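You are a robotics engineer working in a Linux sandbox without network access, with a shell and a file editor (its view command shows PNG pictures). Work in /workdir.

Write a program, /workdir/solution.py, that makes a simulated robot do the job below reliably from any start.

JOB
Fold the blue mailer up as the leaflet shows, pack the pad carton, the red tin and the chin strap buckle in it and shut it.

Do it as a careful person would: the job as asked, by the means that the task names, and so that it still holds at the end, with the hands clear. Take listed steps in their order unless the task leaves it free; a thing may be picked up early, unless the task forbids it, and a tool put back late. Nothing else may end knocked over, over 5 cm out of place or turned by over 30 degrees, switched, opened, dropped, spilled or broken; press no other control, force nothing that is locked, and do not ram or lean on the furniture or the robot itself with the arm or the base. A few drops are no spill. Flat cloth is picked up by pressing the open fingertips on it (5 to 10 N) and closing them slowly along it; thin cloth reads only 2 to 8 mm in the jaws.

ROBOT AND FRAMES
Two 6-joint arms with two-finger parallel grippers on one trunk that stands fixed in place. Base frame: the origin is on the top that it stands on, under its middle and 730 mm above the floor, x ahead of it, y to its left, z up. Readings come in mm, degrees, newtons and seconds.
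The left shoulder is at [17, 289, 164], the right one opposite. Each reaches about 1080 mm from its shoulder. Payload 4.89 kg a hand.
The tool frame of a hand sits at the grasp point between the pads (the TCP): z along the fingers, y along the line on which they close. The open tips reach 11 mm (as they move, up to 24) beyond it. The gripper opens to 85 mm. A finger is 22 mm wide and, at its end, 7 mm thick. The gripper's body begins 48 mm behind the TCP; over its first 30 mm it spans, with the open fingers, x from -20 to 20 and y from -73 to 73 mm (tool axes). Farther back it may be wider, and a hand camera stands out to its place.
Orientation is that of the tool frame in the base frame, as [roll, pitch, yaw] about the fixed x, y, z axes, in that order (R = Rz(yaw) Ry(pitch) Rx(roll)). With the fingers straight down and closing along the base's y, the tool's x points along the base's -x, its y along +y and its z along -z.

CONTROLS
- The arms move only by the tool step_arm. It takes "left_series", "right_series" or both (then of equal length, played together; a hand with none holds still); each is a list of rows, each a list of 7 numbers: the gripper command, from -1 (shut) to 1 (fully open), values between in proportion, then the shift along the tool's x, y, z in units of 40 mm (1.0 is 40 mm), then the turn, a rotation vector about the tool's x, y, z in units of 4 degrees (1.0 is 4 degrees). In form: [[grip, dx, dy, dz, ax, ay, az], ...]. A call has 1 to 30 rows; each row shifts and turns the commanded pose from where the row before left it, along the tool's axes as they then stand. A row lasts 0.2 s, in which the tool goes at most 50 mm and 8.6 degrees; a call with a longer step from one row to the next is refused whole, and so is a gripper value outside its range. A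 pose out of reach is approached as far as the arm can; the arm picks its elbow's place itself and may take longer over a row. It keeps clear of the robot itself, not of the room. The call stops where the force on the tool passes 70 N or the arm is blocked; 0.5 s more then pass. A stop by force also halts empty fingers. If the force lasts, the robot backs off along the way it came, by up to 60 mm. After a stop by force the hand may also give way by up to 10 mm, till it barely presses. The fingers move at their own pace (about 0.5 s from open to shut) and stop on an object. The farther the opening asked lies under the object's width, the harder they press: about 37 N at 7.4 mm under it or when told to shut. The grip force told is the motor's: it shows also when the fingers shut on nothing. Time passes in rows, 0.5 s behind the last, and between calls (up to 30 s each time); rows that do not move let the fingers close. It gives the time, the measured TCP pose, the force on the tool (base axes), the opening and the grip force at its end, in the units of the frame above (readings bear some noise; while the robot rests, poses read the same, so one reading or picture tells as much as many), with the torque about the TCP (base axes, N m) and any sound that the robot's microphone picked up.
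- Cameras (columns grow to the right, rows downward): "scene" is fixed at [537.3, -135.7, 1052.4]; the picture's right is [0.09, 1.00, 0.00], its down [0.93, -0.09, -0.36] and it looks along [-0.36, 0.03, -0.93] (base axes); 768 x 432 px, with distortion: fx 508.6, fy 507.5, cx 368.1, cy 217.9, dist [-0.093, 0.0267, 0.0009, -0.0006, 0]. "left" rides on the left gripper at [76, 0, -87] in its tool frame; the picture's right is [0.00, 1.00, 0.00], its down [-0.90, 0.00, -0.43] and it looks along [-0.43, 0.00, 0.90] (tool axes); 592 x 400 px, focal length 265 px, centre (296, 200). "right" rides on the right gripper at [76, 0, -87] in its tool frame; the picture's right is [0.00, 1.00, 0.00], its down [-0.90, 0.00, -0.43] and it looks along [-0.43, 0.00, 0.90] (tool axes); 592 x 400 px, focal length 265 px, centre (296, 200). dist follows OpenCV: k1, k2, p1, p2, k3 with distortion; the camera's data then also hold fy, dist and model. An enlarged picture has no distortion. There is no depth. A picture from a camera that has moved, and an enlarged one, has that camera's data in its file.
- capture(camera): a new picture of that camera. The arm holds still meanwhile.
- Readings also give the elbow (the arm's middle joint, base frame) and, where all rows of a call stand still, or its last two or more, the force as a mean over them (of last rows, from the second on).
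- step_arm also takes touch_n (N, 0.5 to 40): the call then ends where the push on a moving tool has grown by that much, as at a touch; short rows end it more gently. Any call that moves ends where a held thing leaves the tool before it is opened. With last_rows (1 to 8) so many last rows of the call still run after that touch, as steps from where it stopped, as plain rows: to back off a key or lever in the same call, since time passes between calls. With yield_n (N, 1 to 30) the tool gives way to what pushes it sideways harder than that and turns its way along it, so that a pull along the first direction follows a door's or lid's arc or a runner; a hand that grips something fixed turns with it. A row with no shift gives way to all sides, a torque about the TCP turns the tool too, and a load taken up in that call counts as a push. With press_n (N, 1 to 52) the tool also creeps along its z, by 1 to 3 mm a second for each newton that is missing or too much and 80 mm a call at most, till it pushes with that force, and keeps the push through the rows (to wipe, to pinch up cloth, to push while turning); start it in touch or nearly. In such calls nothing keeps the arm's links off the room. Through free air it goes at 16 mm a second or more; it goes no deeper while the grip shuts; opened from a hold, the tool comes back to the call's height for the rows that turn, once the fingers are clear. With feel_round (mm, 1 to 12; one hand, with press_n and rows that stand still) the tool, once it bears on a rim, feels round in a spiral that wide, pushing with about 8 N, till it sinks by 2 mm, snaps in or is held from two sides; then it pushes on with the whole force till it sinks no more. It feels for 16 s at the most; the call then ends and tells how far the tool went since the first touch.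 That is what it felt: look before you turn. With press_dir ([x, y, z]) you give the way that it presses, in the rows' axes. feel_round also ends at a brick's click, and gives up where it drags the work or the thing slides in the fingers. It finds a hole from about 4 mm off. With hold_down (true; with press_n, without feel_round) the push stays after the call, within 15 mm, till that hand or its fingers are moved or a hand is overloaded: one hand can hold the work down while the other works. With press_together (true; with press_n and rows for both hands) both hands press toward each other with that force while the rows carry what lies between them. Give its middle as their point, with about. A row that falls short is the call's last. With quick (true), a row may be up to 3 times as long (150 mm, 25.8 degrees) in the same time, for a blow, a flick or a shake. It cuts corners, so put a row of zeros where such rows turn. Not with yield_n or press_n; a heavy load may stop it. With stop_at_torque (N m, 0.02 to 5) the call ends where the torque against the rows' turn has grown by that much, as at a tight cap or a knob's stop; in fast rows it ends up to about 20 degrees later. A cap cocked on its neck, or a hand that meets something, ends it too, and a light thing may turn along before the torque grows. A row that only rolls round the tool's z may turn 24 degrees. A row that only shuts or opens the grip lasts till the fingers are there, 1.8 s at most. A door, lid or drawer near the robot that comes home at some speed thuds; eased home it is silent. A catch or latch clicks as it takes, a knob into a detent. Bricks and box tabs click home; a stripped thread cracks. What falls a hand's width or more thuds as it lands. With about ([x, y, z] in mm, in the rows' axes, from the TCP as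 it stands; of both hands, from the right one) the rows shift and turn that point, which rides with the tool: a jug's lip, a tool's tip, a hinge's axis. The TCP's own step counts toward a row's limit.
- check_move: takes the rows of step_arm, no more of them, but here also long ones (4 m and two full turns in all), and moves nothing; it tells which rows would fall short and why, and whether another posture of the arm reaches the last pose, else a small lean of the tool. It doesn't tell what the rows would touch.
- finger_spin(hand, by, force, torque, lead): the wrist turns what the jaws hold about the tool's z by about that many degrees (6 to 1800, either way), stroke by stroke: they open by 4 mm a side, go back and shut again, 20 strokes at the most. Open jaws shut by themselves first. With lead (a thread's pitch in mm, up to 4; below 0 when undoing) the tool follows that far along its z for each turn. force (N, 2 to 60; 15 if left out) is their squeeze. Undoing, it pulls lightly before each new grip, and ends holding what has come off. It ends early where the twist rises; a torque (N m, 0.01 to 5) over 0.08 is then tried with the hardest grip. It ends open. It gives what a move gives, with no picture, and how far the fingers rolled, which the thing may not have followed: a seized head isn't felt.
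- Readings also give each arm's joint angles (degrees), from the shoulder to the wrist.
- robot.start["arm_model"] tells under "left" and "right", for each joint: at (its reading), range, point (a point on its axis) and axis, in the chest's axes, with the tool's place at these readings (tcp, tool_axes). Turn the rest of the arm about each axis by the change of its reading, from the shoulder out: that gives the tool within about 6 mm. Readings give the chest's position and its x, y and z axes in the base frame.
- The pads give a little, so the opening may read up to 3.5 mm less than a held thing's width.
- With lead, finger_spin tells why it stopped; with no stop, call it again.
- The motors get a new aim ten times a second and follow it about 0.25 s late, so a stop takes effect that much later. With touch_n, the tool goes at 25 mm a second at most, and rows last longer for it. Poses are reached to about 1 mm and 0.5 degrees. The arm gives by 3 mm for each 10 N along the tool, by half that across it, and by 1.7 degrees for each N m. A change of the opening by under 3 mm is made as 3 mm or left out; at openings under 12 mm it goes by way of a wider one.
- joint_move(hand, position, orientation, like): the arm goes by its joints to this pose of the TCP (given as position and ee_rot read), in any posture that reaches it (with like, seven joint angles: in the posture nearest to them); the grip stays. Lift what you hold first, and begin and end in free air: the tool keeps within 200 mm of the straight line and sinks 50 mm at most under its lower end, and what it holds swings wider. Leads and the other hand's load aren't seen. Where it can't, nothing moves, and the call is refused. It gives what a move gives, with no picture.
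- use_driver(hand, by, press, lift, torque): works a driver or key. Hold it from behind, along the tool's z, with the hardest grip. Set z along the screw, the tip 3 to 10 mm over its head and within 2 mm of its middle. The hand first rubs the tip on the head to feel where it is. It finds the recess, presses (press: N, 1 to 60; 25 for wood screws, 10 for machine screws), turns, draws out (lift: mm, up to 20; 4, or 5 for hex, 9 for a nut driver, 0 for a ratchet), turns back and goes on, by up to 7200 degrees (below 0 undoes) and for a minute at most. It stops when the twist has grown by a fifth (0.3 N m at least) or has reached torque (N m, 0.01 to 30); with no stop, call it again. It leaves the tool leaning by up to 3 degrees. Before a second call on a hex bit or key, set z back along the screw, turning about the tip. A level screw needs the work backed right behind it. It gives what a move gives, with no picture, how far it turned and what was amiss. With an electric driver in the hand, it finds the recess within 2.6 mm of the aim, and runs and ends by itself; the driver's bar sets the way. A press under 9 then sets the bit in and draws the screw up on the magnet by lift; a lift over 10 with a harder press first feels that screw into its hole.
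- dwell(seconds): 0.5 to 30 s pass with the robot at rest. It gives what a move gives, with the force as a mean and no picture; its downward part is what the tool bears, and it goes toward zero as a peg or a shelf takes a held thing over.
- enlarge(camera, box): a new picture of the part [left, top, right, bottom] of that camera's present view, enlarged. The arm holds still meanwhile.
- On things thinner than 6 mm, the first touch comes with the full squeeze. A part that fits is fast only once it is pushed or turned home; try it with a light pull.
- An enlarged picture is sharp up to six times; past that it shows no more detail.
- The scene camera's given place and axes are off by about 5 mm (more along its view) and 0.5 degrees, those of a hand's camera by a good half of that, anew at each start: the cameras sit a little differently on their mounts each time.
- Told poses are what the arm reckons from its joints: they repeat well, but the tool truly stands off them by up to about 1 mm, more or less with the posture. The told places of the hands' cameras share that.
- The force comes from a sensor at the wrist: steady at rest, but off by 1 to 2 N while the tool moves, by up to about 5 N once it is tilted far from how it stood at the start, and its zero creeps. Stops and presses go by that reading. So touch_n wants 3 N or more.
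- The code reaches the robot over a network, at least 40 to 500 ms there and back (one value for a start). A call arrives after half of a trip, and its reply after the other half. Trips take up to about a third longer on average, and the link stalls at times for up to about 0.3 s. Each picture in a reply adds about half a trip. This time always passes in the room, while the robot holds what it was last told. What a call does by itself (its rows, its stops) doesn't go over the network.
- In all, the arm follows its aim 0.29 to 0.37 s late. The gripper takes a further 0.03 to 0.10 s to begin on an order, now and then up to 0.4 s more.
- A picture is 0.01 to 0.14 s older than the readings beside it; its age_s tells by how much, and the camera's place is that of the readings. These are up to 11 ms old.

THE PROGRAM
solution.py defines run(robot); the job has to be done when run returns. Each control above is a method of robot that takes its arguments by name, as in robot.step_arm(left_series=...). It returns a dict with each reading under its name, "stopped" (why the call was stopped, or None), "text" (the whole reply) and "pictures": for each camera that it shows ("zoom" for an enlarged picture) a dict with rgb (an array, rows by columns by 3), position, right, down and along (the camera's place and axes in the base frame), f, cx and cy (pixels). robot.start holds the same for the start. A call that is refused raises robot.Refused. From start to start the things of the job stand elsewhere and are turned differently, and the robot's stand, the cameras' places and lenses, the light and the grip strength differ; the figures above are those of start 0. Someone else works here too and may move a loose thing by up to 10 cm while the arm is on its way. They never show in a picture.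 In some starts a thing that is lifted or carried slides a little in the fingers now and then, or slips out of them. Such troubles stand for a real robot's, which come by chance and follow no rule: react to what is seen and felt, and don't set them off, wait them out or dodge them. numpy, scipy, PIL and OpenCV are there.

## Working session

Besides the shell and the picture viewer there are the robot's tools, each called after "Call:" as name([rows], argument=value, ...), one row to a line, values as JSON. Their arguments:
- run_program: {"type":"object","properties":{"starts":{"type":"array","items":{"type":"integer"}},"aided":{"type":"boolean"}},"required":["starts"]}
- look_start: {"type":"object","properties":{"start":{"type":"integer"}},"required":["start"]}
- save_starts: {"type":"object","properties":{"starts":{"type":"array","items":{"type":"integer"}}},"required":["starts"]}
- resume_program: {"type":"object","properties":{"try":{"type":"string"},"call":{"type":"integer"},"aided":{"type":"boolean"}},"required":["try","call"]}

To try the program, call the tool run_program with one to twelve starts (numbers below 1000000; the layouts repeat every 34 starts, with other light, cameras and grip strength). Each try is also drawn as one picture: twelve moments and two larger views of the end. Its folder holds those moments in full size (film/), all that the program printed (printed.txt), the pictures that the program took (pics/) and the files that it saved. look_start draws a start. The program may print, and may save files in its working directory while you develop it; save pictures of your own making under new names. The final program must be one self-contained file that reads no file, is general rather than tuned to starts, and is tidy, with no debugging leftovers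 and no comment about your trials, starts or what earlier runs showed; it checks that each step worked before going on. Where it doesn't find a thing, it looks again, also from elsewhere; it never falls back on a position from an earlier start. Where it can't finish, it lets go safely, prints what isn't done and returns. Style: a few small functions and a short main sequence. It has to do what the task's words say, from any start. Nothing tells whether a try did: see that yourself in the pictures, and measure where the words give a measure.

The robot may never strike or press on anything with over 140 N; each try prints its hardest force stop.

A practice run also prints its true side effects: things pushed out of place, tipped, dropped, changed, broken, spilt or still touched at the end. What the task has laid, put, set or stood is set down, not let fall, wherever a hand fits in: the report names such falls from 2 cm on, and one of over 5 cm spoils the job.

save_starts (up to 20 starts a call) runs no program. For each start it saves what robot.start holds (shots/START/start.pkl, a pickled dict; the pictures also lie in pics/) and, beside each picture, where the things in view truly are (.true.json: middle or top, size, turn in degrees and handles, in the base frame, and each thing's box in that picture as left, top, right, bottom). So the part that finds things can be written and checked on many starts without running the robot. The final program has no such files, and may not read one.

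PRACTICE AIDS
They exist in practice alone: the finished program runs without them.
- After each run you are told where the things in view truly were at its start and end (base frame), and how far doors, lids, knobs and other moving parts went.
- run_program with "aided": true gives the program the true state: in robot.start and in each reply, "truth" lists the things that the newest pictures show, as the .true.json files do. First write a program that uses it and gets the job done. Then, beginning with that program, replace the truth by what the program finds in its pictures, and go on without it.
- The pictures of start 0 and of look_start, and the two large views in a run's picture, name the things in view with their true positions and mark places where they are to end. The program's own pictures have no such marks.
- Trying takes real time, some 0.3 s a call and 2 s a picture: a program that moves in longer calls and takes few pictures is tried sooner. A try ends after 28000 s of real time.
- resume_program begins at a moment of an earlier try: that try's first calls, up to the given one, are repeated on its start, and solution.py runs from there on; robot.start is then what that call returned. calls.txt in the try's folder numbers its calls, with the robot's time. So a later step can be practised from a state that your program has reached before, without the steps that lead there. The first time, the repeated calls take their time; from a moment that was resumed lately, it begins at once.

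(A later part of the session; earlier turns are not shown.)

```bash
cd /workdir && cat dev/items.py
```

```text
LIFT = A([0, 0, 24, 0, 0])


class Item:
    """A thing to pack: its size, that of its plain body, its colour as a whole and one that it shows somewhere."""

    def __init__(self, name, length, width, body=None, colour=None, mark=None, slot=None):
        self.name, self.length, self.width, self.body, self.colour, self.mark = name, length, width, body, colour, mark
        self.slot, self.round, self.c, self.yaw = slot, length == width, None, 0

    def hand(self):
        return HANDS[int(self.c[1] < -60)]

    def outline(self, centre, yaw, size=None):
        corners = [(cos(a), sin(a), 0) for a in range(0, 360, 20)] if self.round else [(1, 1, 0), (-1, 1, 0), (-1, -1, 0), (1, -1, 0)]
        return A(corners) * (size or (self.length, self.width, 0)) / 2 @ rot(Z, yaw).T + [*centre[:2], 0]


def locate(view, item, area, edge):
    """Score, place and yaw of an item's best match within an area (x from, to, y from, to)."""
    def find(area, z, step, shape, yaws, ring):
        points = grid(area[0] - 72, area[1] + 72, area[2] - 72, area[3] + 72, z, step)
        (shade, seen), (marks, _) = (view.plan(getattr(view, colour), points) for colour in (item.colour, item.mark))
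        weight = ramp(cv2.blur(marks * seen, (60 // step,) * 2), 0, .008) * np.pad(seen[72 // step:-72 // step, 72 // step:-72 // step], 72 // step)
        floor = seen & (points[..., 0] > edge)
        shade[floor] += (.5 - shade[floor]) * shade[floor].sum() / (floor.sum() + 1)
        return match(np.where(seen, shade, .5), points, lambda yaw: [shape(yaw)], [0] if item.round else yaws, ring, weight)
    def silhouette(yaw):
        foot = item.outline((x, y), yaw, item.body)
        return np.vstack([foot, view.shadow(foot + item.body[2] * Z, 0)]) - [x, y, 0]
    _, (x, y), yaw = find(area, 8, 4, lambda yaw: item.outline((0, 0), yaw), range(0, 180, 15), 14)
    return find((x - 16, x + 16, y - 16, y + 16), 0, 1, silhouette, yaw + np.arange(-20, 21, 1.5), 6)


def grip(pose, gap=0):
    """The waypoint for a pose: x, y, height of the item's foot, the camera's heading, the hand's lean that way."""
    x, y, z, heading, tilt = pose
    way = rot(Z, heading) @ X
    return A([x, y, z + 4.5 + 11 * sin(abs(tilt))]), lean(way, tilt, way), gap


def pose_of(point):
    """The pose of a waypoint."""
    (x, y, z), R, _ = point
    heading = np.degrees(np.arctan2(R[1, 0], R[0, 0]))
    tilt = np.degrees(np.arcsin(-R[:, 2] @ rot(Z, heading) @ X))
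    return A([x, y, z - 4.5 - 11 * sin(abs(tilt)), heading, tilt])


def swing(hand, *poses):
    """The poses on a way that curves round the arm's own foot."""
    x0, y0, _ = SHOULDER[hand]
    def polar(x, y, z, heading, tilt):
        angle = np.degrees(np.arctan2(y - y0, x - x0))
        return angle, np.hypot(x - x0, y - y0), z, wrap(heading - angle, -150 * SIGN[hand]), tilt
    steps = [polar(*poses[0])]
    for pose in poses[1:]:
        n = 2 + int(np.max(np.abs(np.subtract(polar(*pose), steps[-1])) / [8, 40, 40, 14, 14]))
        steps += list(np.linspace(steps[-1], polar(*pose), n)[1:])
    return [A([x0 + r * cos(a), y0 + r * sin(a), z, a + turn, tilt]) for a, r, z, turn, tilt in steps]


def balls(*rods):
    """Centres and radii of balls strung along rods (end, end, radius)."""
    return np.vstack([np.column_stack([np.linspace(a, b, 9), [radius] * 9]) for a, b, radius in rods])


def apart(a, b):
    return (cdist(a[:, :3], b[:, :3]) - a[:, 3:] - b[:, 3]).min()


def elbow_room(hand, point, edge, standing=np.zeros((1, 4))):
    """How far (mm) the arm at a waypoint keeps from itself, its joints' ends, the pole, the wall, the vice and what stands."""
    (tip, R, _), sign, shoulder = point, SIGN[hand], SHOULDER[hand]
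    wrist, ahead = tip - 260 * R[:, 2], rot(Z, bearing(hand, tip, R)) @ X
    across = np.cross(ahead, Z) * sign
    link = unit(np.cross(across, R[:, 2])) * sign
    out, up = (wrist - 100 * link - shoulder) @ np.column_stack([ahead, Z])
    bend = np.degrees(np.arccos(np.clip((out ** 2 + up ** 2 - 425 ** 2 - 392 ** 2) / (2 * 425 * 392), -1, 1)))
    rise = np.degrees(np.arctan2(out, up) - np.arctan2(392 * sin(bend), 425 + 392 * cos(bend)))
    elbow = shoulder + 425 * (ahead * sin(rise) + Z * cos(rise))
    roll = np.degrees(np.arctan2(R[:, 1] @ link, -R[:, 0] @ link))
    on = lambda x, y, z: tip + R @ A([x, y, z])
    near = balls((shoulder - 150 * Z, shoulder, 95), (shoulder, shoulder + 150 * across, 84),
                 (shoulder + 138 * across, elbow + 138 * across, 86))
    far = balls((wrist - 100 * link - 162 * across, wrist - 100 * link - 70 * across, 42), (wrist - 20 * link, wrist + 40 * link, 42),
                (wrist, on(0, 0, -123), 40), (on(0, -50, -86), on(0, 50, -86), 28), (on(0, -25, -12), on(0, 25, -12), 21),
                (on(40, 0, -138), on(78, 0, -110), 21), (on(-48, 0, -148), on(-48, 0, -128), 20))
    room = balls((0 * Z, 70 * Z, 60), (0 * Z, 400 * Z, 25), ([edge - 55, 378, 216], [edge + 115, 378, 216], 10),
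                 ([edge - 20, 460, 230], [edge + 80, 460, 230], 50), ([-100, -170, 100], [-100, 170, 100], 10))
    behind = min(elbow[0], (elbow + 150 * across)[0]) - 85 - (edge - 700)
    jaws = balls((on(0, -45, -45), on(0, 45, -45), 22), (on(-25, 0, -5), on(25, 0, -5), 26))
    return min(apart(near, far[18:]), apart(far, room), apart(np.vstack([far[27:], jaws]), standing), behind, 6 * (159 - bend), 5 * (bend - 15), 3 * (170 - abs(roll)))


def slack(hand, pose, box):
    return elbow_room(hand, grip(pose), box.edge, box.standing)


def gate(hand, edge):
    """The pose beside the folding place by which a hand leaves for its side of the table and returns."""
    return A([edge - 150, 85, 120, 198, 15] if hand == 'left' else [edge - 75, -215, 120, 198, 15])


def porch(hand, edge):
    """Where a hand comes down to the gate's height with its elbow clear of the wall."""
    return gate(hand, edge) + A([60, -60, 0, 0, 0]) * (hand == 'right')


def backed(pose, mm):
    tip, R, _ = grip(pose)
    return pose - [*(R[:, 2] * mm), 0, 0]


def holds(item):
    """Poses and widths by which to take an item, the best first and by one end last. Only the first kind fits into the box."""
    turns = range(0, 360, 20) if item.round else (0, 180, 90, 270)
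    found = [(A([*item.c, 0, item.yaw + turn, tilt]), item.length if turn % 180 else item.width)
             for tilt in (15, 25, 35, -35, -45) for turn in turns]
    ends = [(pose - [*rot(Z, pose[3]) @ X * (item.length - width) * .6, 0, 0], width) for pose, width in found if pose[4] == -45]
    return sorted(found, key=lambda hold: abs(hold[0][4]) + 40 * (hold[1] > item.width)) + ends


def finger_room(pose, width, others):
    """How far the open fingers keep from other items."""
    tip, R, _ = grip(pose)
    fingers = [tip + side * R[:, 1] * (width / 2 + 12) + along * rot(Z, pose[3]) @ X for side in (-1, 1) for along in (-11, 0, 20)]
    gaps = [-cv2.pointPolygonTest(o.outline(o.c, o.yaw)[:, :2].astype('f4'), tuple(f[:2]), True) for o in others for f in fingers]
    return 2 * min(gaps, default=99)


def free_floor(shapes):
    """Gives a function that tells how far an outline keeps from these outlines, seen from above."""
    cell = lambda points: np.clip(np.round(points[:, :2] / 4 + [75, 190]).astype(np.int32), 0, [249, 379])
    free = np.ones((380, 250), np.uint8)
    for shape in shapes:
        cv2.fillPoly(free, [cell(shape)], 0)
    far = np.minimum(cv2.distanceTransform(free, cv2.DIST_L2, 5).T, 99) * 4
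    return lambda outline: far[tuple(cell(np.vstack([outline, (outline + np.roll(outline, 1, 0)) / 2])).T)].min()


def best(options, rating, enough):
    """The first option that is rated well enough, or else the best one; with its rating."""
    rated = [(-99, 1, None)]
    for option in options:
        rated.append((rating(option), -len(rated), option))
        if rated[-1][0] >= enough:
            break
    return max(rated)[::2]


def roomiest(hand, box, points, enough):
    return best(points, lambda point: elbow_room(hand, point, box.edge), enough)[1]


def way_slack(hand, box, *poses):
    return min(slack(hand, pose, box) for pose in swing(hand, *poses))


def access(hand, box, pose):
    """The slack in a pose and on the way from it to the gate."""
    there = slack(hand, pose, box)
    return there if there < -20 else way_slack(hand, box, pose, backed(pose, 90), gate(hand, box.edge))


def choose_rest(item, pose, width, others, far, box, packing):
    """Where to set a held item down: out of the way, or else where it can be gripped anew for packing."""
    hand, near = item.hand(), free_floor([o.outline(o.c, o.yaw) for o in others])
    turns = range(0, 360, 60) if item.round else (0, 180) if width == item.width else (90, 270)
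    def rating(to):
        outline = item.outline(to, item.yaw + to[3] - pose[3])
        if far(outline) < 16 or near(outline) < 36 or outline[:, 0].max() > box.edge - 15 or slack(hand, to, box) < 7:
            return -99
        if packing and all(access(hand, box, A([*to[:3], to[3] + turn, 15])) < 12 for turn in turns):
            return -99
        return min(way_slack(hand, box, pose + LIFT, to + LIFT), access(hand, box, to))
    options = [A([x, y * SIGN[hand], 0, pose[3] + turn, pose[4]])
               for x in np.arange(box.edge - 55, 5, -20) for y in range(140, 461, 20) for turn in range(-150, 181, 30)]
    aim = gate(hand, box.edge) if packing else pose
    options.sort(key=lambda to: np.hypot(*(to - aim)[:2]) + abs(to[3] - pose[3]) / 2)
    return best(options, rating, min(7, slack(hand, pose + LIFT, box) - 2))


def choose_hold(item, others, far, box, packing):
    """A hold that the arm can reach, and the place of rest that it leads to: none if it leads straight into the box."""
    points = rim_points(box)[::5]
    box.standing = np.vstack([np.insert(points[points[:, 2] > 20], 3, 2, axis=1), [0, 0, 0, 0]])
    rating = lambda hold: min(finger_room(*hold, others), access(item.hand(), box, hold[0]))
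    ranked = sorted([(min(rating(hold), 7), hold) for hold in holds(item)], key=lambda rated: -rated[0])
    for room, (pose, width) in ranked:
        if packing and room > 3 and pose[4] == 15 and width == item.width:
            return pose, width, None
    for room, (pose, width) in ranked[:8]:
        way, to = choose_rest(item, pose, width, others, far, box, packing)
        if way > min(room, 5) - 4 and room > -14:
            return pose, width, to
    raise Failed(f'the {item.name} is out of reach')


def follow(arms, hand, gap, *poses, **options):
    return arms.go(hand, *[grip(pose, gap) for pose in swing(hand, *poses)], **options)


def go_home(arms, box, hand, pose):
    follow(arms, hand, arms.gap[hand], pose, gate(hand, box.edge), porch(hand, box.edge))


def find_item(box, item, views, area):
    score, place, yaw = max((locate(view, item, area, box.edge) for view in views), key=lambda found: found[0])
    log('  find',item.name,round(score,2),place,yaw)
    if score > .38:
        item.c, item.yaw = place, yaw
    return score > .38


def spot(arms, box, hand, item, centre, reach):
    return find_item(box, item, [picture(arms, hand)], np.repeat(centre[:2], 2) + reach * A([-1, 1, -1, 1]))


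def search(arms, box, item, views=()):
    """Finds an item anywhere on the table, in the pictures given or in new ones from other places."""
    for attempt in range(3):
        if find_item(box, item, views or survey(arms, attempt + 1), (-30, box.edge, -530, 530)):
            return
        views = ()
    raise Failed(f'the {item.name} is nowhere to be seen')


def holding(arms, hand, width):
    return -12 < arms.opening(hand) - width < 4 and arms.now[hand + '_finger_force'] > 8


def take(arms, box, item, hand, pose, width):
    """Looks at an item again from close by and grips it; gives the pose, or None if the plan has to be made anew."""
    gap, was = min(width + 24, 85), (item.c, item.yaw)
    stand_off(arms, other(hand))
    travel(arms, hand, grip(porch(hand, box.edge), gap), HIGH)
    follow(arms, hand, gap, porch(hand, box.edge), gate(hand, box.edge), backed(pose, 90), backed(pose, 90))
    if not spot(arms, box, hand, item, item.c, 120):
        item.c = None
        return None
    shift, turn = item.c - was[0], 0 if item.round else wrap(2 * (item.yaw - was[1])) / 2
    if np.hypot(*shift) > 12 or abs(turn) > 12:
        return None
    pose = pose + [*shift, 0, turn, 0]
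    arms.go(hand, grip(backed(pose, 70), gap), grip(backed(pose, 32), gap), mm=20)
    if not arms.go(hand, grip(pose, gap), mm=5, touch_n=6):
        arms.go(hand, *[grip(pose, width - 16)] * 3)
        show(arms,box,f"gripped {arms.now[hand+'_finger_force']}",hand[0])
        if holding(arms, hand, width):
            arms.laden.add(hand)
            return pose
    arms.go(hand, *[arms.here(hand, gap=gap)] * 2, grip(backed(pose, 90), gap), mm=20)


def set_down(arms, hand, width, play, *poses):
    """Carries the held item along the poses and lowers it at the last till it touches; tells whether it got there."""
    to = poses[-1]
    follow(arms, hand, width - 16, *poses[:-1], to + LIFT, mm=30)
    if holding(arms, hand, width):
        arms.go(hand, grip(to + LIFT / 2, width - 16), mm=15)
    arrived = holding(arms, hand, width)
    if arrived:
        arms.go(hand, grip(to - LIFT / 6, width - 16), mm=2, touch_n=5)
        log('   set',arms.tip(hand),arms.opening(hand))
        arms.go(hand, *[arms.here(hand, Z * .5, min(width + play, 85))] * 3)
    arms.laden.discard(hand)
    arms.go(hand, *[grip(backed(to, mm), arms.gap[hand]) for mm in (30, 90, 90)], mm=20)
    return arrived


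def push_aside(arms, box, hand, item):
    """Pushes an item towards a side wall, to make room for the next. The lean keeps the wrist off the lid."""
    u, v, end = item.slot
    side, behind = np.sign(end - u), item.width / 2 + 7.5
    at = lambda u, aside: box.at([u, v, 11], lean(aside * side * X - Y, 15 * np.hypot(1, aside), -Y))
    start = at(u - side * (behind + 7), .6)
    arms.go(hand, *[drawn_back(start, mm) for mm in (90, 90, 25)], mm=20)
    if not arms.go(hand, start, mm=5, touch_n=6):
        show(arms,box,'push from',hand[0])
        arms.go(hand, at(end - side * behind, .1), start, mm=8)
    arms.go(hand, drawn_back(start, 90), mm=20)


def put_in(arms, box, item, hand, pose):
    """Sets an item down where the hand fits into the box, then pushes it to its place."""
    inside = lambda u, v, z: A([*(box.c + box.R @ [u, v, 0])[:2], z, box.yaw - 90, 15])
    u, v, end = item.slot
    if set_down(arms, hand, item.width, 8, pose, backed(pose, 90), gate(hand, box.edge), inside(u, v - 22, 95), inside(u, v, 3)) and end != u:
        push_aside(arms, box, hand, item)


def handle(arms, box, item, others, far, packing):
    """One go at moving an item: out of the way, or into the box. Tells whether it was seen afterwards."""
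    hand = item.hand()
    pose, width, to = choose_hold(item, others, far, box, packing)
    log('hold',item.name,pose,width,to)
    held = take(arms, box, item, hand, pose, width)
    if held is not None and to is None:
        put_in(arms, box, item, hand, held)
        return find_item(box, item, [look(arms, box, hand)], np.repeat(box.c[:2], 2) + [-110, 110, -110, 110])
    seen = item.c is not None
    if held is not None:
        set_down(arms, hand, width, 20, held, held + LIFT, to)
        seen, pose = spot(arms, box, hand, item, to, 120), to
    go_home(arms, box, hand, backed(pose, 90))
    return seen


def move_item(arms, box, item, others, far, packing):
    """Handles an item and finds it again, whatever happens."""
    if not attempt(arms, handle, box, item, others, far, packing):
        persist(arms, look, box, 'right')
        persist(arms, search, box, item)


def clear_way(arms, box, items):
    """Moves the items out of the area that the blank sweeps on its way to the folding place."""
    start, end = box.c[:2], box.stand()
    far = free_floor([shape for t in np.linspace(0, 1, 6) for shape in outlines(start + t * (end - start), box.yaw, {})] +
                     [shape for yaw in np.arange(box.yaw, -73, -5) for shape in outlines(end, yaw, {'front': 85})])
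    for _ in range(12):
        in_way = [item for item in items if far(item.outline(item.c, item.yaw)) < 10]
        if not in_way:
            return
        move_item(arms, box, in_way[0], [item for item in items if item is not in_way[0]], far, False)
    raise Failed('the way for the mailer is not clear')


def pack(arms, box, item, others):
    for _ in range(8):
        persist(arms, settle, box)
        move_item(arms, box, item, others, free_floor([Item('box', 330, 260).outline(box.c, box.yaw)]), True)
        log('   in box at',(item.c - box.c[:2]) @ box.R[:2, :2],wrap(item.yaw-box.yaw))
        if (np.abs((item.c - box.c[:2]) @ box.R[:2, :2]) < [75, 45]).all():
            return
    raise Failed(f'the {item.name} is not in the box')
```

```bash
cd /workdir && cat dev/see.py dev/model.py
```

```text
def ramp(value, zero, one):
    return np.clip((value - zero) / (one - zero), 0, 1)


class View:
    """A hand camera's picture. The mount's error, a shift (mm) and a turn (degrees), is shared by a hand's pictures."""

    def __init__(self, picture, gap, mount):
        self.rgb = cv2.GaussianBlur(picture['rgb'].astype('f4'), (0, 0), .6)
        self.position, self.f, self.middle = A(picture['position']), picture['f'], A([picture['cx'], picture['cy']]) - .5
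        self.axes, self.mount = A([picture[way] for way in ('right', 'down', 'along')]).T, mount
        row, column = np.indices(self.rgb.shape[:2])
        aside = np.abs(column - self.middle[0])
        self.clear = ((row < 218 + .42 * np.maximum(aside - 110, 0)) | (aside < gap - 18) & (row < 300)).astype('f4')
        red, green, blue = np.moveaxis(self.rgb + 4, 2, 0)
        self.cool, warm, light = (blue - red) / (blue + red), (red - green) / (red + green), red + green + blue
        wood = ((self.cool < -.04) & (self.cool > -.33) & (light > 120)).astype('f4') + 1e-3
        local = lambda image: cv2.blur(image * wood, (151, 151)) / cv2.blur(wood, (151, 151))
        tint, light, yellow = self.cool - local(self.cool), light / local(light), (green - blue) / (green + blue)
        self.blue = ramp(self.cool, .13, .21)
        self.red = ramp(warm, .05, .1) * ramp(warm - 1.5 * yellow, .04, .12)
        self.orange = ramp(tint, -.08, -.16) * ramp(warm - local(warm), .04, .1) * (1 - self.red)
        self.white = np.maximum(self.orange, ramp(tint, .025, .06) * ramp(light, .45, .65) * (1 - self.blue))
        self.black = np.maximum(self.orange, ramp(tint, .02, .07) * ramp(light, .95, .72) * (1 - self.blue))

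    def eye(self):
        return self.position + self.axes @ self.mount[:3]

    def turn(self):
        return self.axes @ Rotation.from_rotvec(self.mount[3:], degrees=True).as_matrix()

    def pixels(self, points):
        d = (points - self.eye()) @ self.turn()
        return self.middle + self.f * d[..., :2] / np.maximum(d[..., 2:], 1)

    def rays(self, pixels):
        return np.insert((pixels - self.middle) / self.f, 2, 1, axis=-1) @ self.turn().T

    def read(self, image, pixels):
        return cv2.remap(image.astype('f4'), pixels.astype('f4'), None, cv2.INTER_LINEAR)

    def plan(self, image, grid):
        """An image of this view laid on a grid of points, and where it is seen at all."""
        pixels = self.pixels(grid)
        return self.read(image, pixels), self.read(self.clear, pixels) > .99

    def shadow(self, points, z):
        """The places at height z that these points hide."""
        eye = self.eye()
        return eye + (points - eye) * (eye[2] - z) / np.maximum(eye[2] - points[:, 2:], 60)


def grid(x0, x1, y0, y1, z, step):
    x, y = np.meshgrid(np.arange(x0, x1, step), np.arange(y0, y1, step))
    return np.dstack([x, y, x * 0 + z])


def match(shade, points, shapes, yaws, ring, weight=1):
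    """Score, place and yaw at which the shapes cover the shade best, with none of it in a ring round them."""
    step, found = points[0, 1, 0] - points[0, 0, 0], []
    for yaw in yaws:
        polygons = [polygon[:, :2] / step for polygon in shapes(yaw)]
        size = int(max(np.abs(polygon).max() for polygon in polygons) + ring / step + 2)
        inside = np.zeros((2 * size + 1,) * 2, np.uint8)
        for polygon in polygons:
            cv2.fillConvexPoly(inside, cv2.convexHull(np.round((polygon + size) * 16).astype(np.int32)), 1, shift=4)
        around = (cv2.distanceTransform(1 - inside, cv2.DIST_L2, 3) <= ring / step) & (inside == 0)
        kernel = cv2.GaussianBlur((inside / inside.sum() - around / around.sum()).astype('f4'), (0, 0), 1.5)
        _, score, _, (i, j) = cv2.minMaxLoc(cv2.filter2D(shade.astype('f4'), -1, kernel) * weight)
        found.append((score, yaw, points[j, i, :2]))
    score, yaw, place = max(found, key=lambda entry: entry[0])
    return score, place, yaw


def mosaic(views, shade, points):
    """The mean of the views' shades on the grid; a neutral value where none sees it."""
    plans = [view.plan(shade(view), points) for view in views]
    return (sum(plan * seen for plan, seen in plans) + .003) / (sum(seen for _, seen in plans) + .01)


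def render(view, pixels, box):
    """The number of the panel that should show at each pixel, and whether it is blue there."""
    rays = view.rays(pixels)
    depth, panel, blue = (np.full(rays.shape[:-1], nothing) for nothing in (np.inf, -1, False))
    for number, ((normals, offsets, printed), R, t) in enumerate(zip(SLABS, *frames(box.c, box.yaw, box.angles))):
        slope = rays @ R @ normals.T + 1e-12
        reach = (offsets - normals @ ((view.eye() - t) @ R)) / slope
        enter = np.where(slope < 0, reach, 0)
        hit = enter.max(-1) < np.minimum(np.where(slope > 0, reach, np.inf).min(-1), depth)
        depth[hit], panel[hit], blue[hit] = enter[hit].max(-1), number, printed[enter[hit].argmax(-1)]
    return panel, blue


def visible_rim(view, box):
    """The rim points at which the blue should end in a view: their numbers, their pixels and the ways out there."""
    pixels, ahead = view.pixels(rim_points(box)), view.pixels(rim_points(box, ALONG))
    out = (ahead - pixels)[:, ::-1] * [1, -1] / (np.linalg.norm(ahead - pixels, axis=1, keepdims=True) + 1e-9)
    panel, blue = render(view, pixels[:, None] + out[:, None] * [[-3], [-.3], [.3], [3]], box)
    flip = ~blue[:, 1]
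    out[flip], blue[flip] = -out[flip], blue[flip, ::-1]
    good = blue[:, 0] & blue[:, 1] & ~blue[:, 2] & (panel[:, 1:3] == OWNER[:, None]).any(1)
    good &= (view.read(view.clear, pixels[:, None] + out[:, None] * [[-4], [4]]) > .99).all(1)
    return np.flatnonzero(good), pixels[good], out[good]


def rim_offsets(view, pixels, out, reach):
    """How far out from each pixel the nearest end of the blue lies; nan where there is none within reach."""
    if not len(pixels):
        return np.zeros(0)
    offsets = np.arange(-reach - 2, reach + 2.1, .5)
    line = pixels[:, None] + out[:, None] * offsets[:, None]
    blue = view.read(view.blue, line) > .5
    drop = np.maximum(-np.gradient(view.read(view.rgb[..., 2] - view.rgb[..., 0], line), axis=1), 0) ** 2
    ends = blue[:, :-4] & blue[:, 2:-2] & blue[:, 3:-1] & ~blue[:, 4:]
    nearest = np.where(ends, np.abs(offsets[4:]), 99).argmin(1)
    drop *= np.abs(offsets - offsets[4:][nearest, None]) < 2.1
    return np.where(ends.any(1), drop @ offsets / (drop.sum(1) + 1e-6), np.nan)


def fit(box, views, mounts=(), reaches=(12, 8, 5, 3, 2)):
    """Fits the box's place, its loose creases (those not at 0 or 90) and the mounts given to the edges seen.
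    Gives the numbers of the rim points that should show and whether they do."""
    names = [name for name in box.angles if box.angles[name] % 90]
    x = start = np.hstack([box.c[:2], box.yaw, [box.angles[name] for name in names], *mounts])
    sure = np.hstack([[.03] * 3, [.15] * len(names), [.3, .3, .3, 2, 2, 2] * len(mounts)])
    def misses(x):
        box.place(x[:2], x[2])
        box.angles.update(zip(names, x[3:]))
        for mount, values in zip(mounts, x[3 + len(names):].reshape(-1, 6)):
            mount[:] = values
        points = rim_points(box)
        return np.hstack([np.sum((view.pixels(points[numbers]) - pixels) * out, 1) - offset
                          for view, (numbers, pixels, out), offset in zip(views, marks, offsets)])
    def costs(x):
        miss = np.nan_to_num(misses(x)) * 3 / reach
        return np.hstack([np.sign(miss) * np.sqrt(np.log1p(miss ** 2)), (x - start) * sure])
    for reach in reaches:
        marks = [visible_rim(view, box) for view in views]
        offsets = [rim_offsets(view, pixels, out, reach) for view, (_, pixels, out) in zip(views, marks)]
        x = least_squares(costs, x, max_nfev=12).x
        agrees = np.abs(misses(x)) < 1.5
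    return np.hstack([numbers for numbers, _, _ in marks]), agrees


def picture(arms, hand):
    return View(arms.robot.capture(camera=hand)['pictures'][hand], arms.opening(hand), arms.mount[hand])


def survey(arms, again=0):
    """Pictures of the whole table from both hands, each from several sides; from other places each time again."""
    arms.move({hand: [above(arms.here(hand), 380), (A([430, SIGN[hand] * 250 - 40, 380]), DOWN, 85)] for hand in HANDS})
    views = []
    for hand, sign in SIGN.items():
        for x, y, z, heading, tilt in ((290, 190, 300, -90, 15), (310, 60, 180, 180, 0), (260, 60, 250, 90, 0), (400, 220, 330, 15, 20)):
            pose = grip((x + 12 * again, sign * (y - 15 * again) - 40, max(z, 280) if again else z, sign * heading, tilt), 85)
            arms.go(hand, pose, pose)
            views.append(picture(arms, hand))
    return views


def cover_blue(box, view):
    """Moves the box to where its silhouette roughly covers the blue in a view."""
    gain = cv2.resize((view.blue - .5) * view.clear, None, fx=.25, fy=.25, interpolation=cv2.INTER_AREA)
    def loss(x):
        covered = np.zeros(gain.shape, np.uint8)
        for outline in outlines(x[:2], x[2], box.angles):
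            cv2.fillConvexPoly(covered, np.int32(view.pixels(outline) * 4), 1, shift=4)
        return -gain[covered > 0].sum()
    x = A([*box.c[:2], box.yaw])
    for size in (1, .4):
        x = minimize(loss, x, method='Nelder-Mead', options={'initial_simplex': x + size * np.eye(4, 3) * [50, 50, 20], 'xatol': .5, 'fatol': 9}).x
    box.place(x[:2], x[2])


def refit(box, view):
    """Fits the box to one view, from afar if need be; gives how far it has moved, or None if it does not show."""
    centre, yaw, angles = box.c, box.yaw, box.angles
    for afar in (False, True):
        if afar:
            cover_blue(box, view)
        box.angles = dict(angles)
        box.numbers, box.agrees = fit(box, [view])
        box.seen, box.angles = box.angles, angles
        if box.agrees.sum() > max(.4 * len(box.agrees), 25):
            return np.linalg.norm(box.c - centre) + 2 * abs(box.yaw - yaw)
        box.place(centre, yaw)


def view_box(arms, box, hand, v, z, tilt=0):
    """A picture of the box from above. The other hand stands off unless it is holding the box."""
    if other(hand) not in arms.pressed:
        stand_off(arms, other(hand))
    rise(arms, hand)
    pose = roomiest(hand, box, [box.at([box.side(hand) * 60, v - back, z], lean(Y, tilt, rot(Z, turn) @ -Y), 85)
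                                for back in (0, 35, 70, 110) for turn in (0, -20, 20)], 5)
    arms.go(hand, pose, pose)
    return picture(arms, hand)


def look(arms, box, hand):
    """Fits the box anew and gives the picture. Fails if the box is being held in a wrong place."""
    for v, up in ((25, 0), (25, 0), (0, 60), (45, 40), (25, 0)):
        view = view_box(arms, box, hand, v, HIGH + up)
        moved = refit(box, view)
        lookinfo(arms,box,hand,moved)
        if moved is not None and moved < 20:
            return view
        if moved is not None and other(hand) in arms.pressed:
            break
    raise Failed('the mailer is not where it should be')


def support(box, view, name):
    """The share of the edges carried by a crease that show where they should."""
    numbers, pixels, out = visible_rim(view, box)
    turned = rim_points(box, angles={**box.angles, name: box.angles[name] + 30})
    carried = np.linalg.norm(turned - rim_points(box), axis=1)[numbers] > 10
    return np.isfinite(rim_offsets(view, pixels[carried], out[carried], 3)).mean() if carried.sum() > 5 else 1


def left_behind(box, view, name):
    """The share of blue in the part of a view that a crease's panels would cover only if it were flat."""
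    pixels, flat = grid(0, view.blue.shape[1], 0, view.blue.shape[0], 0, 5)[..., :2], copy.copy(box)
    flat.angles = {**box.angles, name: 0}
    only = (render(view, pixels, flat)[0] >= 0) & (render(view, pixels, box)[0] < 0) & (view.read(view.clear, pixels) > .99)
    return view.read(view.blue, pixels)[only].sum() / (only.sum() + 5)


def stands(box, view, name):
    """Whether the last fit found a crease at its angle, and the view bears that out."""
    seen = copy.copy(box)
    seen.angles = box.seen
    return abs(box.seen[name] - box.angles[name]) < 15 and support(seen, view, name) > .5 and left_behind(seen, view, name) < .3


def folded(arms, box, hand, angles):
    """Whether a picture shows the creases at these angles; if so, the box takes them over."""
    stand_off(arms, hand)
    stand_off(arms, other(hand))
    centre, yaw, before = box.c, box.yaw, box.angles
    for pose in ((110, 200, 35), (90, 220, 25)) if angles.get('lid') == 90 else ((25, HIGH), (45, HIGH + 30)):
        view = view_box(arms, box, hand, *pose)
        box.angles = {**before, **angles}
        moved = refit(box, view)
        lookinfo(arms,box,hand,moved,angles,before)
        if moved is not None and box.agrees.mean() > .55 and all(stands(box, view, name) for name in angles if angles[name] > 0):
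            return True
        box.angles = before
        box.place(centre, yaw)
    look(arms, box, hand)
    return False


def find_blank(box, views):
    points = grid(-250, 560, -550, 500, 3, 5)
    score, place, yaw = match(mosaic(views, lambda view: view.blue, points), points,
                              lambda yaw: outlines((0, 0), yaw, {}), range(0, 360, 3), 20)
    box.place(place, yaw)
    return score


def find_edge(views):
    """The x of the table's far edge."""
    points = grid(280, 500, -400, 400, 0, 2)
    cool = mosaic(views, lambda view: np.minimum(view.cool, .08), points)
    return points[0, np.median(cool[:, 6:] - cool[:, :-6], 0).argmax() + 3, 0]


def blank():
    """The flat mailer's panels as name: (parent, outline); an outline's last side is its crease."""
    both = lambda half: half + [(-u, v) for u, v in half[::-1]]
    panels = {'base': (None, both([(93.3, -56.5), (93.3, 56.5)])),
              'front': ('base', both([(-90, -56.5), (-90, -119)])),
              'back': ('base', both([(90, 56.5), (90, 118.7)])),
              'lid': ('back', both([(82.4, 118.7), (82.4, 229.5)])),
              'tuck': ('lid', both([(78, 229.5), (78, 264), (75, 275), (67, 283), (56, 286)]))}
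    ear = [(90, 60), (143, 60), (143, 99.5), (118, 114.5), (90, 116)]
    wing = [(82.4 + p, 118.7 + s) for p, s in ((0, 3), (15, 8), (30, 19), (42, 33), (54, 50), (54, 84.5), (0, 103.5))]
    for side in (-1, 1):
        half = {'front ear': ('front', [(u, -v) for u, v in ear[::-1]]), 'back ear': ('back', ear), 'wing': ('lid', wing),
                'outer': ('base', [(93.3, -58), (156.3, -58), (156.3, 58), (93.3, 58)]),
                'ridge': (('outer', side), [(156.3, -54), (163.2, -54), (163.2, 54), (156.3, 54)]),
                'inner': (('ridge', side), [(163.2, -54), (225, -51), (225, 51), (163.2, 54)])}
        panels.update({(name, side): (parent, [(side * u, v) for u, v in outline[::side]]) for name, (parent, outline) in half.items()})
    return {name: (parent, A([(u, v, 1.5) for u, v in outline])) for name, (parent, outline) in panels.items()}


def slab(outline):
    """A panel as a solid: its planes' normals and offsets, and which of them are blue rather than cut."""
    ends = np.roll(outline, -1, 0)
    normals = A([unit(np.cross(side, Z)) for side in ends - outline])
    beside = ((outline + ends) / 2 + normals)[:, :2]
    joined = [any(cv2.pointPolygonTest(o[:, :2].astype('f4'), tuple(p), False) > 0 for _, o in PANELS.values()) for p in beside]
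    return np.vstack([normals, Z, -Z]), A([*np.sum(normals * outline, 1), 3, 0]), A(joined + [True, True])


def rims():
    """Points along the sides of both faces of all panels, with the side's direction and the panel's number."""
    found = []
    for number, (_, outline) in enumerate(PANELS.values()):
        for a, b in zip(outline, np.roll(outline, -1, 0)):
            n = int(np.linalg.norm(b - a) / 7)
            found += [[*a + (b - a) * (i + .5) / n + face * Z, *unit(b - a), number] for i in range(n) for face in (-1.5, 1.5)]
    found = A(found)
    return found[:, :3], found[:, 3:6], found[:, 6].astype(int)


PANELS = blank()
SLABS = [slab(outline) for _, outline in PANELS.values()]
RIM, ALONG, OWNER = rims()
EARS, ROLL = ('front ear', 'back ear'), ('outer', 'ridge', 'inner')


def parts(names, side, angle):
    return {(name, side): angle for name in names}


def pair(name, angle):
    return {(name, side): angle for side in (-1, 1)}


def frames(centre, yaw, angles):
    """The panels' turns and shifts from the flat blank's frame to the base frame."""
    out = {None: (rot(Z, yaw), A([centre[0], centre[1], 0.]))}
    for name, (parent, outline) in PANELS.items():
        R, t = out[parent]
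        turn = rot(outline[-1] - outline[0], -angles.get(name, 0))
        out[name] = R @ turn, t + R @ (outline[0] - turn @ outline[0])
    return [A([out[name][i] for name in PANELS]) for i in (0, 1)]


def outlines(centre, yaw, angles):
    return [outline @ R.T + t for (_, outline), R, t in zip(PANELS.values(), *frames(centre, yaw, angles))]


def rim_points(box, shift=0, angles=None):
    Rs, ts = frames(box.c, box.yaw, angles or box.angles)
    return np.einsum('nij,nj->ni', Rs[OWNER], RIM + shift) + ts[OWNER]
```

```bash
cd /workdir && cat dev/lid.py dev/main.py dev/dbg.py dev/final.py dev/b.sh dev/b2.sh dev/q.sh dev/p.sh dev/e17.py dev/e16.py
```

```text
def lid_point(lid, tuck=0, reach=0, off=0):
    """A point of the tuck, by the lid's angle from upright, the tuck's own and the way along and off it."""
    way = lambda angle: Z * cos(angle) - Y * sin(angle)
    return A([0, 58.3, 63.8]) + 110.8 * way(lid) + reach * way(lid + tuck) + off * way(lid + tuck - 90)


def present(arms, box, side):
    """One hand turns a side of the box to the other hand and holds the box there."""
    hand = box.hand(side)
    stand_off(arms, hand)
    turn_box(arms, box, other(hand), box.stand(lid=True), -58 if side > 0 else -128)
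    arms.press(other(hand), -Z, 8, *[arms.here(other(hand))] * 5, hold_down=True)
    look(arms, box, hand)


def fold_tuck(arms, box, side):
    """Takes the tuck by its end and turns it over."""
    hand = box.hand(side)
    def at(angle, gap=0):
        return box.at(lid_point(-2, angle, 21) + side * 52 * X, rot(X, angle - 2) @ tool(-side * X * cos(18) - Z * sin(18), Z), gap)
    present(arms, box, side)
    travel(arms, hand, drawn_back(at(0, 30), 70), 240)
    arms.go(hand, at(0, 30), mm=20)
    arms.go(hand, at(0), at(0)); show(arms,box,'tuck gripped',hand[0])
    arms.go(hand, *[at(a) for a in range(10, 121, 10)], deg=5); show(arms,box,'tuck top',hand[0])
    arms.wait(3)
    arms.go(hand, *[at(a) for a in range(110, 69, -10)], deg=5)
    arms.go(hand, *[at(70, 25)] * 3, drawn_back(at(70, 25), 110), mm=20)


def fold_wing(arms, box, side):
    """Sweeps a wing round with one finger and squeezes it against the lid, which the other backs."""
    hand, R = box.hand(side), tool(-side * X * cos(30) - Z * sin(30), Z)
    def at(out, ahead, gap=50):
        """The waypoint by the leading finger's pad, measured from the wing's crease."""
        return box.at(A([side * (82.4 + out), 60.5 - ahead + gap / 2, 120]) - 11 * R[:, 0], R, gap)
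    arc = lambda a: at(40 * cos(a) + 1.5 * sin(a), 40 * sin(a) - 7.5 * (a < 90) - 1.5 * cos(a))
    present(arms, box, side)
    travel(arms, hand, at(36, -22), HIGH)
    arms.go(hand, *[arc(a) for a in (0, 15, 30, 45, 60, 70, 85, 95, 110, 125)], at(-42, 33, 38), mm=6); show(arms,box,'wing',hand[0])
    arms.go(hand, *[at(-42, 19, 20.5)] * 3)
    arms.wait(4); show(arms,box,'wing top',hand[0])
    arms.go(hand, at(-42, 33, 38), at(-42, 33, 38), arc(125), arc(110), at(15, 40), above(at(20, 40), 200), mm=12)


def shut_lid(arms, box, side):
    """One finger pushes the lid down while the other leads the tuck in behind the front wall."""
    hand, R = box.hand(side), tool(-Z, side * X)
    def at(lid, tuck, behind, clear=0):
        rear, front = lid_point(lid, 0, -behind, 1.5), lid_point(lid, tuck, 28, 1.5)
        return box.at((rear + front) / 2 + side * 15 * X, tool(np.cross(X, front - rear), side * X), np.linalg.norm(front - rear) + clear)
    top = lambda lid: box.at(lid_point(lid, 0, -20, 1.5) + side * 15 * X - 25 * Y, R, 50)
    for wing in (-1, 1):
        if box.seen['wing', wing] < 86:
            fold_wing(arms, box, wing)
    stand_off(arms, hand)
    if abs(box.yaw + 76) > 5:
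        turn_box(arms, box, other(hand), box.stand(lid=True), -76)
    look(arms, box, other(hand))
    hold(arms, other(hand), box.at([-side * 98, -15, 70], lean(-side * X, 18, -side * X)), 35); show(arms,box,'ridge held')
    look(arms, box, hand)
    if min(box.seen['wing', wing] for wing in (-1, 1)) < 86:
        raise Failed('a wing stands out')
    travel(arms, hand, drawn_back(at(-2, 67, 12, 14), 25), 240)
    arms.go(hand, drawn_back(at(-2, 67, 12, 14), 3), mm=6); show(arms,box,'over',hand[0])
    way = ((5, 70, 12), (15, 72, 14), (30, 80, 18), (42, 92, 22), (52, 106, 26), (58, 114, 28), (64, 112, 26), (69, 107, 23), (73, 101, 20))
    box.angles = {**box.angles, 'lid': 13}
    if arms.go(hand, *[at(*p) for p in way], top(73), top(80), top(87), mm=5, deg=4, touch_n=14):
        raise Failed('the lid meets something')
    show(arms,box,'down',hand[0])
    arms.go(hand, above(top(87), 110))
    arms.go(hand, *[box.at([side * 15, -42, z], R) for z in (110, 110, 76)], mm=10)
    for newtons in (6, 12):
        arms.press(hand, -Z, newtons, *[arms.here(hand)] * 10); show(arms,box,'pressed',hand[0])
    leave(arms, hand, 15 * Z, 70 * Z)


def find_things(arms, box, items):
    for again in range(3):
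        views = survey(arms, again)
        find_blank(box, views)
        _, agrees = fit(box, views, list(arms.mount.values()))
        log('survey',agrees.mean(),len(agrees),box.c,box.yaw,*arms.mount.values())
        if agrees.sum() > max(.45 * len(agrees), 100):
            box.place(box.c, wrap(box.yaw, 90))
            box.edge = find_edge(views)
            return [search(arms, box, item, views) for item in items]
        for mount in arms.mount.values():
            mount[:] = 0
    raise Failed('the mailer is nowhere to be seen')


def fold(arms, box, action, side, angles):
    """Makes a fold, again if need be, till pictures show the creases at these angles."""
    for _ in range(3):
        attempt(arms, action, box, side)
        if persist(arms, folded, box, box.hand(side), angles):
            return
    raise Failed('the fold does not show')


def run(robot):
    robot=Spy(robot)
    arms, box = Arms(robot), Box()
    items = [Item('pad carton', 80, 48, (80, 48, 17), 'white', 'orange', (22, 0, 49)),
             Item('red tin', 44, 44, (44, 44, 17), 'red', 'red', (-25, 25, -52)),
             Item('chin strap buckle', 67, 37, (62, 30, 13), 'black', 'orange', (-11, -8, -11))]
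    steps = [('finding the things', find_things, items),
             ('clearing the way', clear_way, items),
             ('raising the front wall', fold, raise_front, -1, {'front': 84, **pair('front ear', -9)}),
             ('raising the back wall', fold, raise_back, 1, {'back': 89, **pair('back ear', -19)}),
             *[('turning ears in', fold, fold_ears, side, {'front': 76, 'back': 79, **parts(EARS, side, 84)}) for side in (1, -1)],
             ('rolling the right wall in', fold, fold_side, 1, {'front': 88, 'back': 88, **parts(EARS + ROLL, 1, 90)}),
             ('rolling the left wall in', fold, fold_side, -1, {'front': 90, 'back': 90, 'lid': -1, **parts(EARS + ROLL, -1, 90)}),
             *[(f'packing the {item.name}', pack, item, items[i + 1:]) for i, item in enumerate(items)],
             ('folding a wing', fold, fold_wing, -1, {('wing', -1): 91}),
             ('folding the tuck', fold, fold_tuck, 1, {'tuck': 67}),
             ('folding a wing', fold, fold_wing, 1, {('wing', 1): 91}),
             ('shutting the lid', fold, shut_lid, 1, {'front': 90, 'lid': 90, 'tuck': 90, **pair('wing', 90)})]
    for i, (name, step, *arguments) in enumerate(steps):
        try:
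            log('==',name)
            step(arms, box, *arguments)
        except (Failed, robot.Refused) as error:
            recover(arms, box)
            print(f'Stopped: {error}. Not done:', ', '.join(name for name, *_ in steps[i:]))
            return
    for hand in HANDS:
        stand_off(arms, hand)
    print('The mailer is folded, packed and shut.')
    log('real',time.time()-robot.t0,arms.now['t'])

# ---------------- development helpers
import time,json
np.set_printoptions(suppress=True,precision=1,linewidth=200)
def log(*a):
    with open('log.txt','a') as f: print(*a,file=f)
def fm(v): return '['+' '.join(f'{x:.1f}' for x in v)+']'
def short(n):
    n=n[12:]
    for a,b in(('left ','l'),('right ','r'),('front ear','FE'),('back ear','BE'),('outer wall','O'),('wall top','T'),('inner wall','I'),('lid wing','W'),('front wall','F'),('back wall','B')): n=n.replace(a,b)
    return n
class Spy:
    def __init__(s,robot):
        s.r=robot; s.start=robot.start; s.Refused=robot.Refused; s.T={}; s.n=0; s.note(robot.start); s.t0=time.time()
    def note(s,r):
        s.last=r.get('truth') or []
        for t in s.last:
            o=s.T.get(t['name'])
            if o and not t['name'].startswith('blue mailer ') and np.linalg.norm(A(o['centre'])-t['centre'])>6: log('  MOVED',s.n,t['name'],o['centre'],o.get('yaw'),'->',t['centre'],t.get('yaw'),t.get('tilt'))
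            s.T[t['name']]=t
    def __getattr__(s,k):
        def f(**kw):
            r=getattr(s.r,k)(**kw); s.n+=1; s.note(r)
            if k in('capture','enlarge') and s.last:
                with open('truth.txt','a') as fh: print(json.dumps([s.n,s.last]),file=fh)
            if r.get('stopped') and 'as was asked' not in r['stopped']: log('  STOP',s.n,r['stopped'][:140])
            if r.get('heard'): log('  HEARD',s.n,r['heard'])
            for l in r['text'].split('\n'):
                if l and k!='check_move' and l.split(':')[0].strip() not in r and not l.startswith('stopped') and k not in('capture','enlarge') or 'sound' in l or 'out of reach' in l: log('  NOTE',s.n,l[:200])
            return r
        return f
    def parts(s):
        o=[];m=''
        for t in s.last:
            if t['name']=='blue mailer': m=f"M{fm(t['centre'])} {t['yaw']} tilt {t['tilt']}"
            elif t['name'].startswith('blue') and 'now' in t and abs(t['now'])>.6: o.append(f"{short(t['name'])}={t['now']:.0f}")
        return m+' '+' '.join(sorted(o))
_print=print
def print(*a,**k):
    _print(*a,**k)
    if not k: log('PRINT',*a)
def lookinfo(arms,box,hand,moved,angles=None,before=None):
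    m=[t for t in arms.robot.last if t['name']=='blue mailer']; e=''
    if m: m=m[0]; e=f"err {fm(box.c[:2]-m['centre'][:2])} {wrap(2*(box.yaw-m['yaw']))/2:.1f}"
    else: e=f'{fm(box.c[:2])} {box.yaw:.1f}'
    if angles:
        after=box.angles; P=rim_points(box); o=[]
        for n in angles:
            box.angles={**after,n:after[n]+30}; ch=(np.linalg.norm(rim_points(box)-P,axis=1)>10)[box.numbers]
            if ch.any(): o.append(f"{n if isinstance(n,str) else ''.join(w[0] for w in n[0].split())}={box.seen[n]:.0f}:{box.agrees[ch].sum()}/{ch.sum()}")
        box.angles=after; e+=' '+' '.join(o)
    log(f"#{arms.robot.n} {'CHECK' if angles else 'LOOK'} {hand[0]} t={arms.now['t']:.0f} mv {moved and round(moved,1)} {box.agrees.mean():.2f}/{len(box.agrees)} {e} |",arms.robot.parts())
def show(arms,box,tag,hs='lr'):
    log(f"#{arms.robot.n} {tag} t={arms.now['t']:.0f}",*[f"{h[0]}{fm(box.R.T@(arms.tip(h)-box.c))} F{fm(box.R.T@A(arms.now[h+'_contact_force']))} g{arms.now[h+'_finger_gap']:.1f}" for h in HANDS if h[0] in hs],'|',arms.robot.parts())
def snap(arms,box,cam='scene',P=(0,20,50),w=260):
    rb=arms.robot
    if cam=='scene':
        if not hasattr(box,'cam'): box.cam=rb.start.get('pictures',{}).get('scene') or rb.capture(camera='scene')['pictures']['scene']
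        p=box.cam; d=box.c+box.R@A(P,float)-p['position']; z=d@p['along']
        u,v=p['cx']+p['f']*(d@p['right'])/z,p['cy']+p['f']*(d@p['down'])/z
        hh=w*432/768; l=int(max(0,min(768-w,u-w/2))); t=int(max(0,min(432-hh,v-hh/2)))
        rb.enlarge(camera='scene',box=[l,t,int(l+w),int(t+hh)])
    else: rb.capture(camera=cam)
    log(f'#{rb.n} snap',rb.parts())
def true_frame(arms,box):
    rb=arms.robot
    if not any(t['name']=='blue mailer' for t in rb.last): rb.capture(camera='scene')
    m=rb.T['blue mailer']; box.c=A([*m['centre'][:2],0.]); yaw=m['yaw']
    if abs((yaw-box.yaw+180)%360-180)>90: yaw+=180
    box.place(box.c,yaw)
def angs(arms,*names):
    P={short(p['name']):p['now'] for p in arms.robot.last if 'now' in p and p['name'].startswith('blue')}
    return ' '.join(f'{k}={P[k]:.1f}' for k in names if k in P)
def resumed(robot):
    robot=Spy(robot); arms=Arms(robot); box=Box(); box.place((0,0),-72); true_frame(arms,box); box.edge=400 if box.c[0]>300 else 350
    arms.gap={h:arms.gap[h]*(arms.gap[h]>10) for h in HANDS}
    return arms,box
def state(arms,box,hand,*names):
    log(arms.robot.n,f"t={arms.now['t']:.0f}",fm(box.R.T@(arms.tip(hand)-box.c)),'F',fm(box.R.T@A(arms.now[hand+'_contact_force'])),'g',arms.opening(hand),angs(arms,*names))
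"""builds the final solution.py without any development helpers"""
import re,py_compile
D='/workdir/dev/'
HEAD='''"""Folds the mailer as its leaflet shows, packs the three items and shuts it.

Lengths are in mm, angles in degrees. The box is tracked by fitting a model of its panels to the hand
cameras' pictures; every fold and every packed item is confirmed in a picture before the next step.
"""
'''
parts=[('base','Moving the arms'),('model','The model of the mailer'),('see','Seeing'),('fold','Folding'),('items','Handling the items'),('lid','Shutting the lid'),('main','The job')]
out=HEAD
for name,title in parts:
    s=open(D+name+'.py').read()
    s=re.sub(r'; (show|state|log)\(arms,box.*','',s)
    s=re.sub(r'(?m)^ *(show|state|log|lookinfo)\(.*\n','',s).replace('    robot=Spy(robot)\n','').strip('\n')+'\n'
    mark=f'# ---- {title}\n\n'
    out+=s.replace('def unit(',mark+'def unit(') if name=='base' else '\n\n'+mark+s
assert not re.search(r'\b(show|log|lookinfo|Spy|state)\(|truth',out)
open('/workdir/solution.py','w').write(out); py_compile.compile('/workdir/solution.py',doraise=True)
print(out.count('\n'),'lines')
#!/bin/bash
cd /workdir/dev; cat base.py model.py see.py items.py fold.py lid.py dbg.py $1.py > /workdir/solution.py; python3 -m py_compile /workdir/solution.py
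#!/bin/bash
cd /workdir/dev; cat base.py model.py see.py items.py fold.py lid.py dbg.py main.py $1.py > /workdir/solution.py; python3 -m py_compile /workdir/solution.py
#!/bin/bash
# short report of a run: dev/q.sh 046
for r in /workdir/runs/$1*; do echo "--- $(basename $r)"; /workdir/dev/p.sh 260 $r | grep -E "${2:-PRINT|STOP|NOTE|mv None|in box at.*\[ ?-?[0-9]{1,2}\.[0-9]? +-?[0-9]{1,2}\.|real}" | sed -E 's/; the commanded pose.*//; s/\(the readings are from after the stop\)//' | cut -c1-${3:-170}; done
#!/bin/bash
d=${2:-$(ls -dt /workdir/runs/*/ | head -1)}; cat $(find $d -name log.txt) | sed -E 's/ (l|r)[ITOW]=-?1\b//g; s/ tilt 0//; s/ g0\.0//g; s/\.0( |\])/\1/g; s/ (l|r)(BE|FE|O)=(89|90)//g; s/ (l|r)(I|T)=(8[6-9]|9[0-4])//g' | cut -c1-${1:-220}; basename $d; date

_go=Arms.move
def move(self,ways,*a,**k):
    try:
        return _go(self,ways,*a,**k)
    finally:
        for h in ways: log('   mv',self.robot.n,h[0],f"t={self.now['t']:.0f}",self.tip(h),A(self.now[h+'_ee_rot']),'F',A(self.now[h+'_contact_force']),'q',A(self.now[h+'_joint angles']),'el',A(self.now[h+'_elbow']),'g',self.opening(h))
Arms.move=move
def run(robot):
    arms,box=resumed(robot)
    for h in HANDS: log(h,arms.tip(h),A(arms.now[h+'_ee_rot']),A(arms.now[h+'_joint angles']))
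    arms.robot.capture(camera='scene')
    recover(arms,box)
    arms.robot.capture(camera='scene')

def fold(*a):
    raise Failed('harness end')
_go=Arms.move; fired=[]
def move(self,ways,*a,**k):
    try:
        r=_go(self,ways,*a,**k)
        if k.get('touch_n')==5 and not fired:
            fired.append(1); raise Failed('harness mishap')
        return r
    finally:
        for h in ways:
            if self.robot.n>26: log('   mv',self.robot.n,h[0],f"t={self.now['t']:.0f}",self.tip(h),A(self.now[h+'_ee_rot']),'F',A(self.now[h+'_contact_force']),'el',A(self.now[h+'_elbow']),'g',self.opening(h))
Arms.move=move
```

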